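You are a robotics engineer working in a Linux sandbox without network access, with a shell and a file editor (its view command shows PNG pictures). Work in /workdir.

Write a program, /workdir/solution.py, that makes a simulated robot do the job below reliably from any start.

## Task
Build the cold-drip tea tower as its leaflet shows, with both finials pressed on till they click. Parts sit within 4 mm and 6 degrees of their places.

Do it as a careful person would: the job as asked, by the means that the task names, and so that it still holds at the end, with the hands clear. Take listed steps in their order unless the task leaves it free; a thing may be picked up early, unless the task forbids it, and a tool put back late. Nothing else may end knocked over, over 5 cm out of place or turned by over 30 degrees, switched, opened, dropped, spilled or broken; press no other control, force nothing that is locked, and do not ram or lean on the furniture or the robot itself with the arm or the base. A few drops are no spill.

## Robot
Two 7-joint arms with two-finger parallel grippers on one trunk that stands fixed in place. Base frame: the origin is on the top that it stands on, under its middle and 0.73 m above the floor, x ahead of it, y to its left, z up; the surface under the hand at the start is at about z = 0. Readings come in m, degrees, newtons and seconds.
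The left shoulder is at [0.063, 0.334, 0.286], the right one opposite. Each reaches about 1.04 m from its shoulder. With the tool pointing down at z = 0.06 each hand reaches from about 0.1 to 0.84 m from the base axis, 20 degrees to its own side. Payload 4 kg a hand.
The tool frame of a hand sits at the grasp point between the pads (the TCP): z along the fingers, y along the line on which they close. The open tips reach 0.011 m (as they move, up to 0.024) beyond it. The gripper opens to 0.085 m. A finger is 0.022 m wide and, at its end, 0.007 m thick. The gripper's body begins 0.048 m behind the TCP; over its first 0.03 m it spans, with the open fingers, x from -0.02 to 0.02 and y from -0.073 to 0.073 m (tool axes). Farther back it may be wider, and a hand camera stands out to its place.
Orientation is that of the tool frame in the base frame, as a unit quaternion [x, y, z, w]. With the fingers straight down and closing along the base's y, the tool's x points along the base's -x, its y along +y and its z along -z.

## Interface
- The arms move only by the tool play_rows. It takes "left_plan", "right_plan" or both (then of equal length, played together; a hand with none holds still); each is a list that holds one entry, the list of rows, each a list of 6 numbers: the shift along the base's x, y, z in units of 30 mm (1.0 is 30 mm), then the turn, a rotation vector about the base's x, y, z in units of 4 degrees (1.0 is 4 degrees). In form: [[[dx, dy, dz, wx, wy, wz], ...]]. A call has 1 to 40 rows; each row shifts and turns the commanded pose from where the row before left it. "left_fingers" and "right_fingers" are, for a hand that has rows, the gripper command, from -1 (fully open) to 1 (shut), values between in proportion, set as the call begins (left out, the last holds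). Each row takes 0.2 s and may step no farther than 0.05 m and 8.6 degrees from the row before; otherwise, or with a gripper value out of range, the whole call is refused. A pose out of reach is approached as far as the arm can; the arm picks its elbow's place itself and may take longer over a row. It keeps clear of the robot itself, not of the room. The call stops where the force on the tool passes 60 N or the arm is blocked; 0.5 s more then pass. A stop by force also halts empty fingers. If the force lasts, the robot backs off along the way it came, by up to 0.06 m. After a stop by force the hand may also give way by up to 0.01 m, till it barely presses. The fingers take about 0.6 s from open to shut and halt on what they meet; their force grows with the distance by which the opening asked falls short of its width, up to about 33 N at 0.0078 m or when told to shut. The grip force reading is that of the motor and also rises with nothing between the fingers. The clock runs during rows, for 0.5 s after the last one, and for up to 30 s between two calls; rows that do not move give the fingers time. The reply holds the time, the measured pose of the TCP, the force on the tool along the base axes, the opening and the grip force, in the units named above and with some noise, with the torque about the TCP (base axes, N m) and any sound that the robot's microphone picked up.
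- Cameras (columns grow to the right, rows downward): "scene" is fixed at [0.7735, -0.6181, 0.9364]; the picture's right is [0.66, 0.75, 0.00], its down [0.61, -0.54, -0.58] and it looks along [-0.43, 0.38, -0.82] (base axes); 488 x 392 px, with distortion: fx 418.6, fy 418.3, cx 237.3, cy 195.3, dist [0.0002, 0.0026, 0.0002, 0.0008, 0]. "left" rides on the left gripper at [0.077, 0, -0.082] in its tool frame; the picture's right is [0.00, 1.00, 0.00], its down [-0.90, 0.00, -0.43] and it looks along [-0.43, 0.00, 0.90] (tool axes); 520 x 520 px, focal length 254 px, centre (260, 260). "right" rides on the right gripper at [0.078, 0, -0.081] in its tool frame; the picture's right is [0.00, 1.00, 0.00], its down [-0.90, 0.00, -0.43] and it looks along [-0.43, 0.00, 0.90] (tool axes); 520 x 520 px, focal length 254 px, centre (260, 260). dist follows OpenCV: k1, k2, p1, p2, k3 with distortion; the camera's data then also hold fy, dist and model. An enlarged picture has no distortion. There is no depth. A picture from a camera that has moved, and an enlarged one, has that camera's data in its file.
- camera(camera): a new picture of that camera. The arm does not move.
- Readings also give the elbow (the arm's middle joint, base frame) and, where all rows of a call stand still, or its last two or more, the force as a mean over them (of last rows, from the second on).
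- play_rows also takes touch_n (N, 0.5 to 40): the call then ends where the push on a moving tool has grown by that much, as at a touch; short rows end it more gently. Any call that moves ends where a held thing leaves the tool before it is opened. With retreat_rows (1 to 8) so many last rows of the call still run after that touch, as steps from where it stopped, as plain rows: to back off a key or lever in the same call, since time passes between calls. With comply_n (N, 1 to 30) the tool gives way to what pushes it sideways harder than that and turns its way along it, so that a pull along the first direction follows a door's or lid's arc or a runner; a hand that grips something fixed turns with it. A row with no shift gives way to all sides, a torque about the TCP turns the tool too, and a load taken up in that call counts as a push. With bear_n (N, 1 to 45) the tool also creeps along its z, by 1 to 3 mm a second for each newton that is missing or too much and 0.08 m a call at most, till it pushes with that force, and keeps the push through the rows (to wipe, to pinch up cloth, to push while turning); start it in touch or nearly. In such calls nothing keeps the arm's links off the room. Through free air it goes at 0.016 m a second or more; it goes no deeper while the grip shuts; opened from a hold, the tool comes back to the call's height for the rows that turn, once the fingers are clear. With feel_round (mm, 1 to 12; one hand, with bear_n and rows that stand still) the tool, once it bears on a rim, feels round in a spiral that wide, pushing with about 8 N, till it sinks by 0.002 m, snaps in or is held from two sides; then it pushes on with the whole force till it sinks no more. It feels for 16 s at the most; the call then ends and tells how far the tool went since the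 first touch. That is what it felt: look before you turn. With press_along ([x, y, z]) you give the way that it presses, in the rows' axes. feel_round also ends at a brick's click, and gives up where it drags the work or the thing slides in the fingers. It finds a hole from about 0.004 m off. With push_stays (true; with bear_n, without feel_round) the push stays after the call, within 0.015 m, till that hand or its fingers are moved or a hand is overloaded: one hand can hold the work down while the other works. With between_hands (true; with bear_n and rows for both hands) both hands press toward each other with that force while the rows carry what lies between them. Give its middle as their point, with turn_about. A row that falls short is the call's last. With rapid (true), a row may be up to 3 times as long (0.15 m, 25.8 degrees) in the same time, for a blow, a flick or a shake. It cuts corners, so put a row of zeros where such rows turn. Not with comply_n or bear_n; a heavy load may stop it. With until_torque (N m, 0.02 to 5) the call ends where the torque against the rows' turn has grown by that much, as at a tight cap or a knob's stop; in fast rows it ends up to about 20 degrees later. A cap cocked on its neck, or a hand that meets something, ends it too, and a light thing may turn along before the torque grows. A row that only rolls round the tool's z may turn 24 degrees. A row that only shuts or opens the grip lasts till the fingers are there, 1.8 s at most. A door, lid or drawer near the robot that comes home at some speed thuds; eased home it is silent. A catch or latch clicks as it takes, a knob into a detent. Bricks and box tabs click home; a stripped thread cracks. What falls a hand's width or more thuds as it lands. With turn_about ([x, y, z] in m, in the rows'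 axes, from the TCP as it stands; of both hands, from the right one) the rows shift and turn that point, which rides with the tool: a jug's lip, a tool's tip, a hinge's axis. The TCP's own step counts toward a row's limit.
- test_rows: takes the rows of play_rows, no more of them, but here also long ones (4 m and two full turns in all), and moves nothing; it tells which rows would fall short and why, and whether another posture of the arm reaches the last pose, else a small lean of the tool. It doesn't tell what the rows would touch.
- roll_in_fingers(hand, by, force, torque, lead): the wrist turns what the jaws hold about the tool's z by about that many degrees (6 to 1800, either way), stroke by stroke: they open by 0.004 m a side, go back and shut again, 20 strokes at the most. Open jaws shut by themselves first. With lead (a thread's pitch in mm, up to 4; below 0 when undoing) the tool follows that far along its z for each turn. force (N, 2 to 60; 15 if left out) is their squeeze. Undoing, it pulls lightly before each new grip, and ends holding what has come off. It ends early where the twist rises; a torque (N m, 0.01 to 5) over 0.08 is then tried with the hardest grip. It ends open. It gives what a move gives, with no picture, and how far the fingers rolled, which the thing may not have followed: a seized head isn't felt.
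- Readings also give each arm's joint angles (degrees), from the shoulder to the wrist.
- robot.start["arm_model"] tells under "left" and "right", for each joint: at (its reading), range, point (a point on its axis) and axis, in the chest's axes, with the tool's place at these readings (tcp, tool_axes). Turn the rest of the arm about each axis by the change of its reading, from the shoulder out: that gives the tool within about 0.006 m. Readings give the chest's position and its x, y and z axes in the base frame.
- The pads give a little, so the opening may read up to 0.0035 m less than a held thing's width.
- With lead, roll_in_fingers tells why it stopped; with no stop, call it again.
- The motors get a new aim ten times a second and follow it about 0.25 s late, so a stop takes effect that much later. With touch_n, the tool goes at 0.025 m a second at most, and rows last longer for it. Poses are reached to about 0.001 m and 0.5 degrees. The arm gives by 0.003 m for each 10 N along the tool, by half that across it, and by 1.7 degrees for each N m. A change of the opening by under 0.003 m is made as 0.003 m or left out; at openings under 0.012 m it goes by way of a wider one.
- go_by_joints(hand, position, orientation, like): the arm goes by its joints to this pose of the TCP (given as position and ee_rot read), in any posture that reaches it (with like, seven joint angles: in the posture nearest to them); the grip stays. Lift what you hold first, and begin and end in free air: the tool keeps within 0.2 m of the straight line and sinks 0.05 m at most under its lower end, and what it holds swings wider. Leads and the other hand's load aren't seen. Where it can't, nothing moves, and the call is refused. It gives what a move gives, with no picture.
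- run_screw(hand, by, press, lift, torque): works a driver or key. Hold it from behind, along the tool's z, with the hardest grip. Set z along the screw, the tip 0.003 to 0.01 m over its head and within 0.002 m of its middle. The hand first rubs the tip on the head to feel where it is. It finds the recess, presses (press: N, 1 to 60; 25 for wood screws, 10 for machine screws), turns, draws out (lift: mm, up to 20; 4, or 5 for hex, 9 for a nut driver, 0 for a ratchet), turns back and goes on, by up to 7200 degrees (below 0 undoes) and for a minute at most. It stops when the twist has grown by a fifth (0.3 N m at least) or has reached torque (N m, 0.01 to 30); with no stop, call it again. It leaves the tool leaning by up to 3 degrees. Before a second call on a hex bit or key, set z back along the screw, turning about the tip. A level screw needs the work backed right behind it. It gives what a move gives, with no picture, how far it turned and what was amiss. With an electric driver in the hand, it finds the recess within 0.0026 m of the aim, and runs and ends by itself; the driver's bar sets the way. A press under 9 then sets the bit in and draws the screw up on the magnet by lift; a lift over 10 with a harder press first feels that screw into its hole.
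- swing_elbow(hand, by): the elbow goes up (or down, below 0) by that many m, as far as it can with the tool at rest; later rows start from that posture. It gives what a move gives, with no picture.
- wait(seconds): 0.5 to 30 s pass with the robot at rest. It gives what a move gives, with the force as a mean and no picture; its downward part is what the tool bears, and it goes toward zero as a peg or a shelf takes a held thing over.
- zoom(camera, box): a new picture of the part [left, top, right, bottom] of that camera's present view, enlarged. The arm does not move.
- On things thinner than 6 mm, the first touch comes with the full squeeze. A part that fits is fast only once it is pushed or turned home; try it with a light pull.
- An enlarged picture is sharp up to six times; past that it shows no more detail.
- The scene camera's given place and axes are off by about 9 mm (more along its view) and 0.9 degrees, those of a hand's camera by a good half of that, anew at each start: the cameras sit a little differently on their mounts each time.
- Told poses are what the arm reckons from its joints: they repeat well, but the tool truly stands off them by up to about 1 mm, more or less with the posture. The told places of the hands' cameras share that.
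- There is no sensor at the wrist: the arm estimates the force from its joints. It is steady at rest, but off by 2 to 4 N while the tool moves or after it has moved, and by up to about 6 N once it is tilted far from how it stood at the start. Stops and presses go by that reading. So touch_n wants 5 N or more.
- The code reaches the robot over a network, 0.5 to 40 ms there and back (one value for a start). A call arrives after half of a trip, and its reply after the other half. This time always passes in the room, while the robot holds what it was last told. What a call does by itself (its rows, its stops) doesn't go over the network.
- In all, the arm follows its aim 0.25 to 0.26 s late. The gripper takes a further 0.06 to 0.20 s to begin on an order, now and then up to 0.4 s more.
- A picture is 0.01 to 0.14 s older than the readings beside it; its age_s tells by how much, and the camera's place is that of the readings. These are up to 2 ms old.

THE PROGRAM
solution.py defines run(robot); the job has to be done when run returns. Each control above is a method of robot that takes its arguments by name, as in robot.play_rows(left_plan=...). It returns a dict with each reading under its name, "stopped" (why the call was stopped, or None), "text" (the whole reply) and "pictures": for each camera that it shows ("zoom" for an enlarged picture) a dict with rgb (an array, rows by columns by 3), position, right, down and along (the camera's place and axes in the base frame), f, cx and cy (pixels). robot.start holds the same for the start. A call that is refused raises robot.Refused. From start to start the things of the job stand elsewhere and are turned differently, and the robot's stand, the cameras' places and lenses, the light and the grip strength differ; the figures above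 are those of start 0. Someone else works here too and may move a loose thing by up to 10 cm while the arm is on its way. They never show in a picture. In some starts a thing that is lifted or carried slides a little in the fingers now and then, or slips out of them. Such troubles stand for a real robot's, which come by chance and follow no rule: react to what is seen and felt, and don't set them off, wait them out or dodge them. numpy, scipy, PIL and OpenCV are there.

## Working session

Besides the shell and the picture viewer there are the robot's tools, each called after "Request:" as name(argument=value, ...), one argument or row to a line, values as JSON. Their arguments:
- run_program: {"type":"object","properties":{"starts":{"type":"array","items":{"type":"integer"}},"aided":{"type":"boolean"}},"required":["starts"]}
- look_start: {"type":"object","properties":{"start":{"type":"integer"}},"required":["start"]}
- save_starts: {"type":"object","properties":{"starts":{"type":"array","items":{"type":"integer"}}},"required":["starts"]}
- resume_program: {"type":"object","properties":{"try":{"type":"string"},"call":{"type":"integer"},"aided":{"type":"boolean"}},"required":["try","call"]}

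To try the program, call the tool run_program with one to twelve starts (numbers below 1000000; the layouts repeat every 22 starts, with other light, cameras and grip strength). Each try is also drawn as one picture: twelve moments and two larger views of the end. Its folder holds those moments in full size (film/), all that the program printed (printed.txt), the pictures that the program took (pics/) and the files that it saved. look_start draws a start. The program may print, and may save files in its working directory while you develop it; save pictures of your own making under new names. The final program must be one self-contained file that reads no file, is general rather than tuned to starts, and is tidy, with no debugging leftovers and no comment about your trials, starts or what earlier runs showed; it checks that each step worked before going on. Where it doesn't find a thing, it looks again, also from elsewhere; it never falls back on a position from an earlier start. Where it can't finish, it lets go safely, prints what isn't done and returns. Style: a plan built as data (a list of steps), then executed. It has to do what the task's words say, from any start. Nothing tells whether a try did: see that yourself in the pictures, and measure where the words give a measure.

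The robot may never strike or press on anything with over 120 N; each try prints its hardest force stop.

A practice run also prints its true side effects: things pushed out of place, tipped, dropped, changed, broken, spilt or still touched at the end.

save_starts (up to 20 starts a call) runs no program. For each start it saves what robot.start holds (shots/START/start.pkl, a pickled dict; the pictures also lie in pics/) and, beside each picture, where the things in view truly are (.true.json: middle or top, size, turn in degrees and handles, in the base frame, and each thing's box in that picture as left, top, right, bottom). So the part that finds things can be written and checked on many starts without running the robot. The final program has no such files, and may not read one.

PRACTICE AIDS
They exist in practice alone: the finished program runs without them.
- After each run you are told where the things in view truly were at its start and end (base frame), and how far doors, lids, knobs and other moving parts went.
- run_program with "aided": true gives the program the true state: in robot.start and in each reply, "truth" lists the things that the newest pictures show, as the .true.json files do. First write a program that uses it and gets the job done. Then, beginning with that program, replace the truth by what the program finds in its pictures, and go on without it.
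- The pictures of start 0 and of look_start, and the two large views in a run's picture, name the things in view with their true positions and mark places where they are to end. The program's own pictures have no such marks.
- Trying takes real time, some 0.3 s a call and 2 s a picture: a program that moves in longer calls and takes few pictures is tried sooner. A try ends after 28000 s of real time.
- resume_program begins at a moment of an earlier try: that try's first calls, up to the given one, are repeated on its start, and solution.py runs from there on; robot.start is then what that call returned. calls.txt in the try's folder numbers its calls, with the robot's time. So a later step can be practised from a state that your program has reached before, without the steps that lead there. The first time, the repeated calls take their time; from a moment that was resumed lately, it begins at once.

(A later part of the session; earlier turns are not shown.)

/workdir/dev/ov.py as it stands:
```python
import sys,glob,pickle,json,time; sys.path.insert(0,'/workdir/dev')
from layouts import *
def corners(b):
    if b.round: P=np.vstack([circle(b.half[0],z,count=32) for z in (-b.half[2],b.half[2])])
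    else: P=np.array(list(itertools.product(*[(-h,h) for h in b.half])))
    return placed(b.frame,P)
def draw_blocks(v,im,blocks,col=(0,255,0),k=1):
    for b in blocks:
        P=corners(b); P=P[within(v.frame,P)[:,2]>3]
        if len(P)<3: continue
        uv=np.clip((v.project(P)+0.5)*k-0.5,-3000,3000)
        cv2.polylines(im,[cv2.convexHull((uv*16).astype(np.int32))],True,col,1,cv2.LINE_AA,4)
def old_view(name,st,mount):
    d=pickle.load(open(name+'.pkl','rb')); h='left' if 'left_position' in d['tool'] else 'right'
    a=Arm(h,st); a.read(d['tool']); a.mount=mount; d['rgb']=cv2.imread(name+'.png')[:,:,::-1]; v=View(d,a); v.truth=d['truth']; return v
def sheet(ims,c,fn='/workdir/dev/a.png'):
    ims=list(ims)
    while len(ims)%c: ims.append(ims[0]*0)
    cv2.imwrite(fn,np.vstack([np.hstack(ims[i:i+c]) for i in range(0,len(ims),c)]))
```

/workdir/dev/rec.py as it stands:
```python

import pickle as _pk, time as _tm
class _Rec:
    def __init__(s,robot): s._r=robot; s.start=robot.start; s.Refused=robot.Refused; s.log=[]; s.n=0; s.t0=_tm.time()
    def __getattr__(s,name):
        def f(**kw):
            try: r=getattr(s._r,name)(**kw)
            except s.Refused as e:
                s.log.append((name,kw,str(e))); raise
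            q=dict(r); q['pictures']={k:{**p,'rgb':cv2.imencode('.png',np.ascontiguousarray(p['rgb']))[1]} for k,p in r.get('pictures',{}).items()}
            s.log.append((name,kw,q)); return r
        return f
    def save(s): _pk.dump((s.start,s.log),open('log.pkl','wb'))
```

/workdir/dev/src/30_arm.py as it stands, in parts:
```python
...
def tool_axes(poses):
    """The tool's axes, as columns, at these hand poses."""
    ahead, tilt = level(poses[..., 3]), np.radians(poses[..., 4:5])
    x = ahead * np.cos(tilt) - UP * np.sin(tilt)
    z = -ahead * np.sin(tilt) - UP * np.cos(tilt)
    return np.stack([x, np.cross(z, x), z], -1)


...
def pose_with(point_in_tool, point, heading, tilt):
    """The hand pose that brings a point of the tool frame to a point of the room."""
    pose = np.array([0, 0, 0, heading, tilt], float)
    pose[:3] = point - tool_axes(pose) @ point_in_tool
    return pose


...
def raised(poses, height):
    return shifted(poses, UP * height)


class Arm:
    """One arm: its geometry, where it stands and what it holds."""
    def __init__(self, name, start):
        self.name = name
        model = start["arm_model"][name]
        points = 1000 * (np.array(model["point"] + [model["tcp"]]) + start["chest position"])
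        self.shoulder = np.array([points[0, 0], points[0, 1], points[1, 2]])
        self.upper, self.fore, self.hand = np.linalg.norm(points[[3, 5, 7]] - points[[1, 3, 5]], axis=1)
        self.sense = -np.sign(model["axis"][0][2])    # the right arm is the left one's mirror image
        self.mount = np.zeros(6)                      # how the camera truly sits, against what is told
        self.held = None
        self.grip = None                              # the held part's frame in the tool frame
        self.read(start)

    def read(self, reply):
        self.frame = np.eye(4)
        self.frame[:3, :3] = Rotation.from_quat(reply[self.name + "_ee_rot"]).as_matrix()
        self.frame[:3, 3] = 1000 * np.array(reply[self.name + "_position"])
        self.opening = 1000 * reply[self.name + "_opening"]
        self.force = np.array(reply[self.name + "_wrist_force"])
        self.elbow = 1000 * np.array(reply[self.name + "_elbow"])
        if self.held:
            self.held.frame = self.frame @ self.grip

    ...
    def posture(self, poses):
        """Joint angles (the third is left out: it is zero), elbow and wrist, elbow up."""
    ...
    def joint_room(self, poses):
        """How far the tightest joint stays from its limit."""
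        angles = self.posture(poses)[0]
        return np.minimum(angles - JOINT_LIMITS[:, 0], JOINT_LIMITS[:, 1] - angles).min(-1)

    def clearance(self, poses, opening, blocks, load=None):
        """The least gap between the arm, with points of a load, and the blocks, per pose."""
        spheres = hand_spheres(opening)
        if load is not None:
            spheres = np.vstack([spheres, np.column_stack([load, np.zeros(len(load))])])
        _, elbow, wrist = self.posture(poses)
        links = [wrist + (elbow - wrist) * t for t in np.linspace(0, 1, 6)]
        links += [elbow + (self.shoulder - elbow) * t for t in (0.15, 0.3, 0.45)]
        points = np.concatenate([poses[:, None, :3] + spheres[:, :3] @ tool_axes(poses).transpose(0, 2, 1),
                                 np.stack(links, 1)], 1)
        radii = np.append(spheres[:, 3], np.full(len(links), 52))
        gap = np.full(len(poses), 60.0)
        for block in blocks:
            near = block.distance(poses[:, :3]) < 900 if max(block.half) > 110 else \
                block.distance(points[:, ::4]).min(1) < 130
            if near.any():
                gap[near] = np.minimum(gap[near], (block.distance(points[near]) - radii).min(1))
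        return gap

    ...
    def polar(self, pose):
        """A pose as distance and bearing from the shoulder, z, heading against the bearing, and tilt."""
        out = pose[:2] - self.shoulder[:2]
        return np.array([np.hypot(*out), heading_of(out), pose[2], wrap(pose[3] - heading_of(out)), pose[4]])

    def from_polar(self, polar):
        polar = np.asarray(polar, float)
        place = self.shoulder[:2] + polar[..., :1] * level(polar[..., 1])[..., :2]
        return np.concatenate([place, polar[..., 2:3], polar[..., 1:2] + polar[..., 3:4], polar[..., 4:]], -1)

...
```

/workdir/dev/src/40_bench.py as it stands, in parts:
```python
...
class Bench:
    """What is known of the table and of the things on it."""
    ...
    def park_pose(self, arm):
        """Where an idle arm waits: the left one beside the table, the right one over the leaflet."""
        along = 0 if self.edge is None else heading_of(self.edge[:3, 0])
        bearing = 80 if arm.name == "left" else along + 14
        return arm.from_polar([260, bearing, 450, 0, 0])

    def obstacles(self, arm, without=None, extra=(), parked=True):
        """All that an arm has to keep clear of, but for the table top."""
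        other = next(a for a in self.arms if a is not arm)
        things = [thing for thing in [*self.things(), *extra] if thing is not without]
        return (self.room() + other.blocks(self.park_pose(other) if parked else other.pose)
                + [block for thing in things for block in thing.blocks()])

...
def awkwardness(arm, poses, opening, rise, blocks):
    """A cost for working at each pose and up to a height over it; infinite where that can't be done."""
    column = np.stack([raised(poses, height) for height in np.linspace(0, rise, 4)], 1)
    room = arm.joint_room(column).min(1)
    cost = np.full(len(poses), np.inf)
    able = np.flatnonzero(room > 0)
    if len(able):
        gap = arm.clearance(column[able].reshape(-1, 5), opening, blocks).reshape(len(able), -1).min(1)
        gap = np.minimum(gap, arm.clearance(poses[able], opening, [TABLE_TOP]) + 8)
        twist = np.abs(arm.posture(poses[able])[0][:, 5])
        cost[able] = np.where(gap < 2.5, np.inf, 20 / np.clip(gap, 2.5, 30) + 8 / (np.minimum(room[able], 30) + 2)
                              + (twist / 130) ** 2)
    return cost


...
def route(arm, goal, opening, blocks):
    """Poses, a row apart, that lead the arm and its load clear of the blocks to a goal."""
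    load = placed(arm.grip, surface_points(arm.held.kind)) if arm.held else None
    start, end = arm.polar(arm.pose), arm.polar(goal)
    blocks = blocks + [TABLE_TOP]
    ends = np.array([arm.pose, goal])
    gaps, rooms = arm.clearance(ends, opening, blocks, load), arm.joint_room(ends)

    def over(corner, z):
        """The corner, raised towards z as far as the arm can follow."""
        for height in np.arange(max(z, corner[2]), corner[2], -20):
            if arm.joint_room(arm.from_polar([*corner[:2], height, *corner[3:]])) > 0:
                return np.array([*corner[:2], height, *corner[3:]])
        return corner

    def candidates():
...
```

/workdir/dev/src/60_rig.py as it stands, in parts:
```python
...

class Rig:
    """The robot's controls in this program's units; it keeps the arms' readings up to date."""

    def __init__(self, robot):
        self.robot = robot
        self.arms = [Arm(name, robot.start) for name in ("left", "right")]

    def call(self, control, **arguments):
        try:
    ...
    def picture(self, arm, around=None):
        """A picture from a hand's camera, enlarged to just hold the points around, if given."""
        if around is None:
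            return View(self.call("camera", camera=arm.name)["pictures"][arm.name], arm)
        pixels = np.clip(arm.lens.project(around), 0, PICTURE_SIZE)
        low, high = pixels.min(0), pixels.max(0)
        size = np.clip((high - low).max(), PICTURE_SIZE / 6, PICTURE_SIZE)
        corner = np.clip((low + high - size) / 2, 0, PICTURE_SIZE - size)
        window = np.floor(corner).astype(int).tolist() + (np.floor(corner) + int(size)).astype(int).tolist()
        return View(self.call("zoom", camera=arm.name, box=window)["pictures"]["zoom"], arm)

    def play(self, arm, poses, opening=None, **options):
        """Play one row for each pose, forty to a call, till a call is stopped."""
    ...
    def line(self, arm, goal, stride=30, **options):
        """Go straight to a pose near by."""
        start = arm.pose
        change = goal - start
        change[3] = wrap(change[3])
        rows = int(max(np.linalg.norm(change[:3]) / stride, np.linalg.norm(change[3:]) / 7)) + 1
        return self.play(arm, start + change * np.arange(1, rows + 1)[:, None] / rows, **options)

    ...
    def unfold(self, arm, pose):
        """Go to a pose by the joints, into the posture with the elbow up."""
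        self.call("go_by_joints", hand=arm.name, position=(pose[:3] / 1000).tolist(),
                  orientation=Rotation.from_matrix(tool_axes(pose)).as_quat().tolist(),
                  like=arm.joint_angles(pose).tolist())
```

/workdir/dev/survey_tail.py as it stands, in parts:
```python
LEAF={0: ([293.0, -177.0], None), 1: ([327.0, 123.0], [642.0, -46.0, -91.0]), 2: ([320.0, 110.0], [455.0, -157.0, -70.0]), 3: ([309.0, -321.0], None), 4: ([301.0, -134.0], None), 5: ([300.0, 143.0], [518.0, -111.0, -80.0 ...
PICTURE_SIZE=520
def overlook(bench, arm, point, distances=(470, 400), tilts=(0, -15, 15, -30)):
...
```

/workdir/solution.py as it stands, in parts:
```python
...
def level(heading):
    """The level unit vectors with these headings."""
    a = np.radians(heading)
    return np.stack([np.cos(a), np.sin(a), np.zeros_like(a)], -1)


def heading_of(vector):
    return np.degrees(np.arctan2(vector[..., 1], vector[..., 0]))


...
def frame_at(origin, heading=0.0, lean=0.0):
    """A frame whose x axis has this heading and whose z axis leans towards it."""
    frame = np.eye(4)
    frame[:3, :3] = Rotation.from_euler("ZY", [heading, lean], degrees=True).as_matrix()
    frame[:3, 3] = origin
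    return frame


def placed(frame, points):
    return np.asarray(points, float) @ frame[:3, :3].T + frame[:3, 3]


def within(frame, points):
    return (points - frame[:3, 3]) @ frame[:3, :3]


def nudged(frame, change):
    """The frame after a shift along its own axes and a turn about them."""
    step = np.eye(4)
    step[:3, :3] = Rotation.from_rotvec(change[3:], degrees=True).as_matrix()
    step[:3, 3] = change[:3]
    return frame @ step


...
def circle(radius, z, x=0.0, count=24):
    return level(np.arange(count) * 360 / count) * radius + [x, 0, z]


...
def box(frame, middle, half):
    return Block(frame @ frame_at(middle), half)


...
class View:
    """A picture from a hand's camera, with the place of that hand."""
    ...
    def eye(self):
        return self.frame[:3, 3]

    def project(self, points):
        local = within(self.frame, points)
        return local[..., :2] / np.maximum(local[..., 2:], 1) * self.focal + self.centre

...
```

View /workdir/dev/a.png

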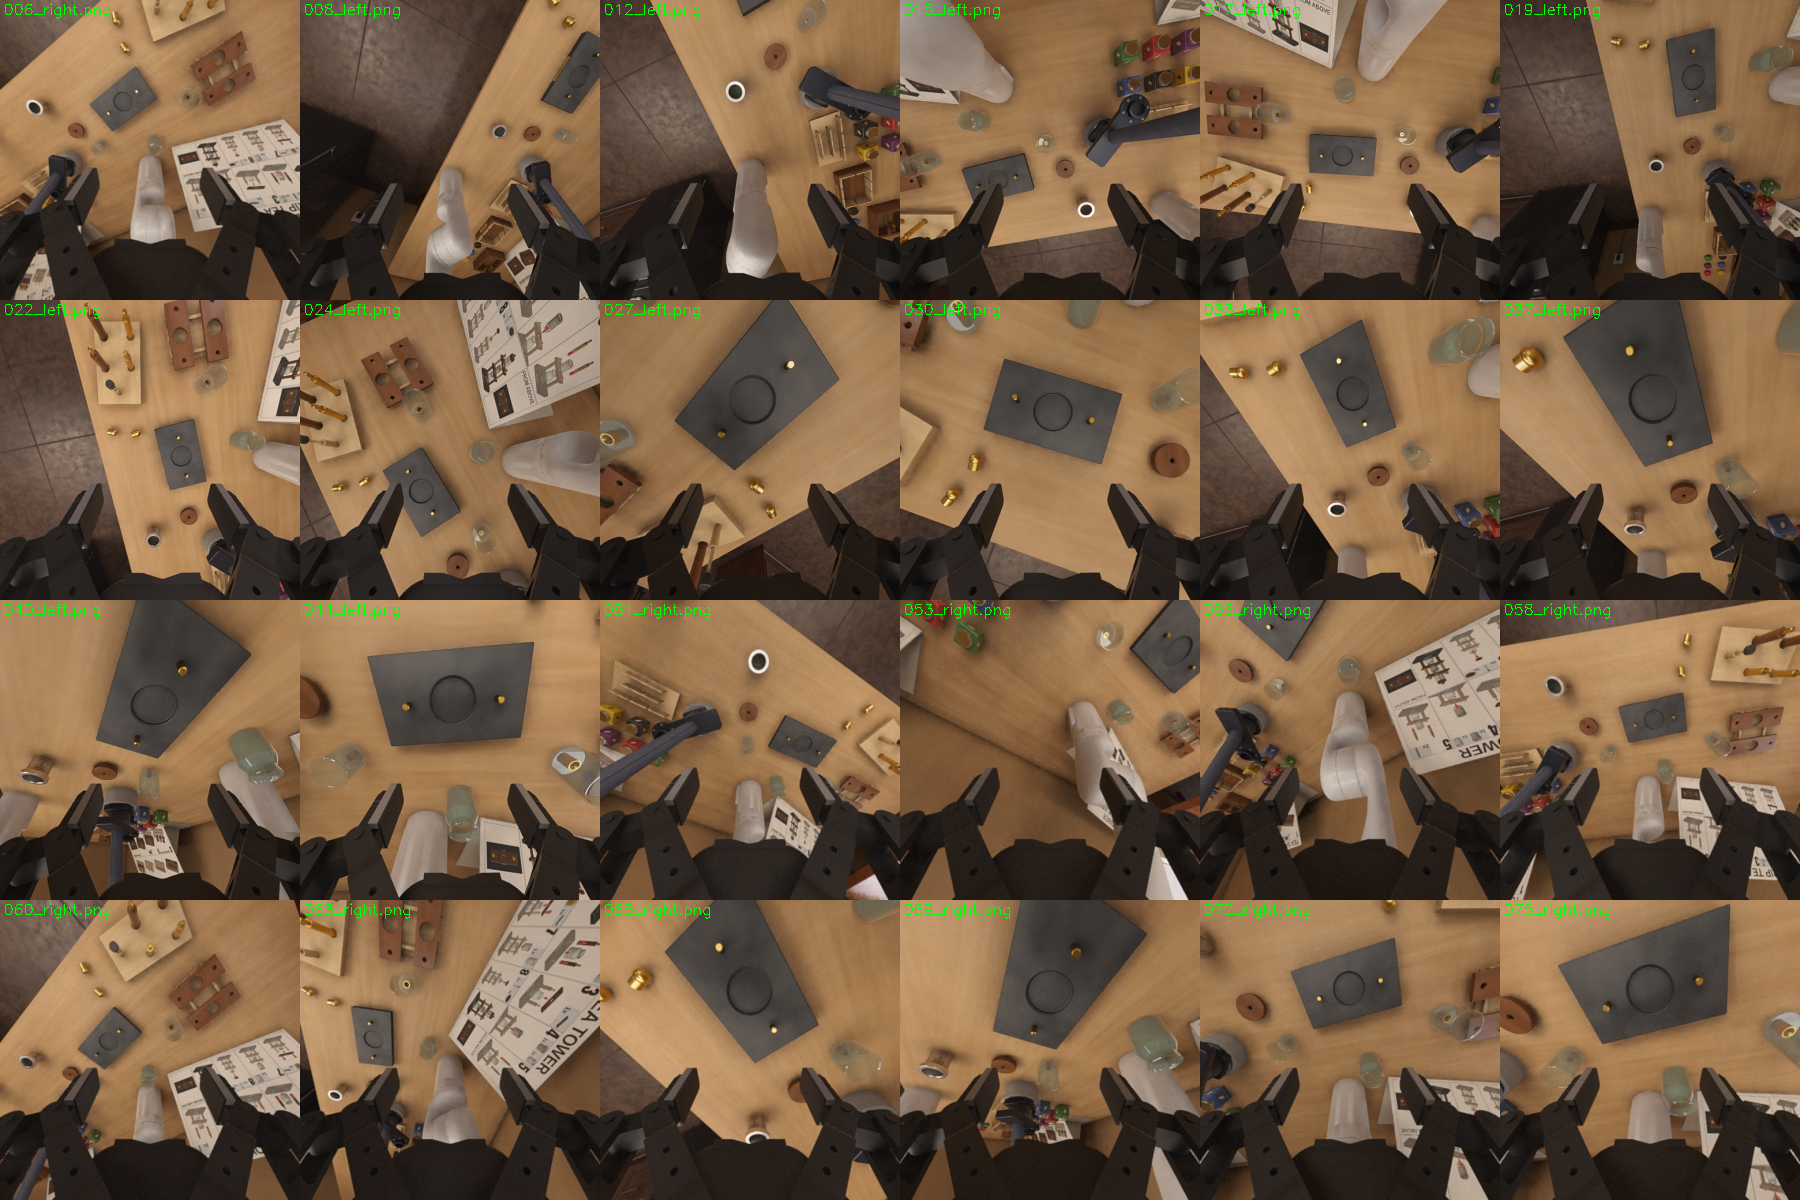

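```bash
cd /workdir; python - <<'E'
p='dev/src/30_arm.py'; s=open(p).read()
s=s.replace('''        model = start["arm_model"][name]
        points = 1000 * (np.array(model["point"] + [model["tcp"]]) + start["chest position"])
''','''        model = start["arm_model"][name]
        points = 1000 * (np.array(model["point"] + [model["tcp"]]) + start["chest position"])
        self.start_points, self.start_axes, self.start_joints = points, np.array(model["axis"]), model["at"]
        self.start_turn = np.transpose(model["tool_axes"])
''')
s=s.replace('''        self.read(start)

''','''        self.read(start)
        self.camera = np.linalg.inv(self.frame) @ View(start["pictures"][name], self).told
        self.focal = start["pictures"][name]["f"]

''')
s=s.replace('''        self.elbow = 1000 * np.array(reply[self.name + "_elbow"])
''','''        self.joints = np.array(reply[self.name + "_joint angles"], float)
''')
s=s.replace('''    def clearance(self, poses, opening, blocks, load=None):
        """The least gap between the arm, with points of a load, and the blocks, per pose."""
''','''    def follow(self, poses):
        """Where the elbow will be along these poses, as the arm gets there with the least joint motion."""
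        joints, elbows = self.joints.copy(), []
        for pose in poses:
            points, axes, turn = self.start_points.copy(), self.start_axes.copy(), self.start_turn
            for i, angle in enumerate(np.radians(joints - self.start_joints)):
                swing = cv2.Rodrigues(axes[i] * angle)[0]
                points[i + 1:] = points[i] + (points[i + 1:] - points[i]) @ swing.T
                axes[i + 1:], turn = axes[i + 1:] @ swing.T, swing @ turn
            jacobian = np.vstack([np.cross(axes, points[7] - points[:7]).T / 1000, axes.T])
            wanted = np.append((pose[:3] - points[7]) / 1000, cv2.Rodrigues(tool_axes(pose) @ turn.T)[0])
            joints += np.degrees(jacobian.T @ np.linalg.solve(jacobian @ jacobian.T + 1e-5 * np.eye(6), wanted))
            elbows.append(points[3])
        return np.array(elbows)

    def clearance(self, poses, opening, blocks, load=None, elbow=None):
        """The least gap between the arm, with points of a load, and the blocks, per pose."""
''')
s=s.replace('''        _, elbow, wrist = self.posture(poses)
        links =''','''        _, elbow_up, wrist = self.posture(poses)
        elbow = elbow_up if elbow is None else elbow
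        links =''')
open(p,'w').write(s)

p='dev/src/40_bench.py'; s=open(p).read()
s=s.replace('''        bearing = 80 if arm.name == "left" else along + 14
        return arm.from_polar([260, bearing, 450, 0, 0])''','''        return arm.from_polar([380, along + (65 if arm.name == "left" else 14), 430, 0, 0])''')
s=s.replace('''        twist = np.abs(arm.posture(poses[able])[0][:, 5])
''','''        _, lift, *_, twist = arm.posture(poses[able])[0].T
''').replace("+ (twist / 130) ** 2)","+ (twist / 130) ** 2 + (np.minimum(lift - 10, 0) / 20) ** 2)")
s=s.replace('''            if (arm.clearance(fine[::3], opening, blocks, load) >= needed[::3]).all() and \\
                    (arm.clearance(fine, opening, blocks, load) >= needed).all():''','''            if (arm.clearance(fine[::3], opening, blocks, load) >= needed[::3]).all() and \\
                    (arm.clearance(fine, opening, blocks, load, arm.follow(fine)) >= needed).all():''')
s=s.replace("    gaps, rooms = arm.clearance(ends, opening, blocks, load), arm.joint_room(ends)\n",
"""    elbows = np.vstack([arm.follow(ends[:1]), arm.posture(goal)[1]])
    gaps, rooms = arm.clearance(ends, opening, blocks, load, elbows), arm.joint_room(ends)
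""")
open(p,'w').write(s)

p='dev/src/60_rig.py'; s=open(p).read()
s=s.replace("pixels = np.clip(arm.lens.project(around), 0, PICTURE_SIZE)","""local = within(nudged(arm.frame @ arm.camera, arm.mount), around)
        pixels = np.clip(local[:, :2] / np.maximum(local[:, 2:], 1) * arm.focal + PICTURE_SIZE / 2, 0, PICTURE_SIZE)""")
s=s.replace("class Rig:","PICTURE_SIZE = 520\n\n\nclass Rig:")
open(p,'w').write(s)

s=open('dev/survey_tail.py').read()
head=s[:s.index('PICTURE_SIZE')]
open('dev/survey_tail.py','w').write(head+'''
def overlook(bench, arm, point, distances=(470, 400), tilts=(0, -15, 15, -30, 25)):
    bearing = heading_of(point - arm.shoulder)
    poses = np.array([pose_with([70, 0, d - 82], point, bearing + turn, tilt) for d in distances for tilt in tilts for turn in (0, -45, 45, -90, 90)])
    cost = awkwardness(arm, poses, 85, 0, bench.obstacles(arm)) + (poses[:, 4] / 30) ** 2 + (400 - poses[:,2]) / 100
    cost[poses[:,2]<330]=np.inf
    return cost.min(), arm, poses[cost.argmin()]
def run(robot):
    robot=_Rec(robot)
    try:
        rig=Rig(robot); bench=Bench(rig.arms); L,R=rig.arms; devs=[]
        def go(arm,goal,extra=[]):
            r=rig.play(arm,route(arm,goal,arm.opening,bench.obstacles(arm,parked=False)+extra))
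            e=np.linalg.norm(arm.pose[:3]-goal[:3]); devs.append(int(np.linalg.norm(np.array(r[arm.name+'_elbow'])*1000-arm.posture(arm.pose)[1])))
            if e>3 or r['stopped']: print('go',arm.name,arm.polar(goal).round(),'err',e.round(1),r['stopped'],arm.joints.round(),[l for l in r['text'].split('\\n') if 'reach' in l])
        for arm in rig.arms:
            if arm.pose[2]<340: rig.line(arm,raised(arm.pose,340-arm.pose[2]))
        for arm in rig.arms: rig.unfold(arm,bench.park_pose(arm))
        rig.picture(R)
        go(L,L.from_polar([400,-20,420,0,0])); rig.picture(L)
        T=[t for _,_,r in robot.log for t in r.get('truth',[])]+robot.start['truth']
        get=lambda n:[t for t in T if t['name']==n][0]
        a=0 if get('walnut column')['centre'][1]>0 else -45
        bench.edge=frame_at(level(a+90)*390,a)
        b=get('tower base'); base=frame_at(np.array(b['centre'])*[1000,1000,0],b['yaw'])
        lf=min(LEAF.values(),key=lambda x:np.linalg.norm(x[0]-base[:2,3]))[1]
        go(R,bench.park_pose(R))
        looks=[min((overlook(bench,arm,placed(bench.edge,[u,v,0])) for arm in rig.arms),key=lambda x:x[0]) for u,v in [(60,-200),(300,-130),(560,-200),(560,-480),(320,-480),(90,-520)]]
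        for arm in rig.arms:
            for c,a_,pose in looks:
                if a_ is arm: go(arm,pose); rig.picture(arm)
            if arm is L: go(arm,bench.park_pose(arm))
        if lf: bench.leaflet=frame_at([*lf[:2],0],lf[2])
        slab=[box(np.eye(4),[0,0,65],(2000,2000,65))]
        for arm in rig.arms[::-1]:
            robot.log.append(('calib',arm.name,{}))
            bearing=heading_of(base[:3,3]-arm.shoulder)
            for turn,tilt,d in [(-100,0,250),(-40,-25,270),(0,0,370),(40,25,270),(100,0,250)]:
                P=np.array([pose_with([55,0,d-82+up],base[:3,3],bearing+turn*k,tilt*m) for k in (1,.7,.3) for m in (1,.5,-1) for up in (0,60)])
                c=awkwardness(arm,P,85,0,bench.obstacles(arm)+slab)+np.arange(len(P))*.3
                if np.isfinite(c.min()):
                    go(arm,P[c.argmin()],slab); rig.picture(arm)
                    rig.picture(arm,placed(base,circle(130,22)))
            go(arm,bench.park_pose(arm),slab); robot.log.append(('parked',arm.name,{}))
        print('time',robot.log[-2][2]['time'],'real',round(_tm.time()-robot.t0),'elbow',devs,[a.joints[2] for a in rig.arms])
    finally: robot.save()
''')
E
cat dev/src/[1-6]*.py dev/rec.py dev/survey_tail.py > solution.py; cd dev; python - <<'E'
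from ov import *
st=pickle.load(open('/workdir/shots/3/start.pkl','rb'))
for h in ('left','right'):
    a=Arm(h,st); t=time.time(); print(a.follow(np.array([a.pose]*50))[[0,-1]],st[h+'_elbow'],time.time()-t)
E
```

```text
[[301.43987327 117.54823848 557.23507414]
 [301.44490412 117.6319249  557.29611718]] [0.301, 0.1179, 0.5569] 0.008264303207397461
[[ 130.62385249 -329.26831002  700.81283138]
 [ 130.92740076 -329.26625005  700.76110989]] [0.1309, -0.3291, 0.701] 0.007366180419921875
```

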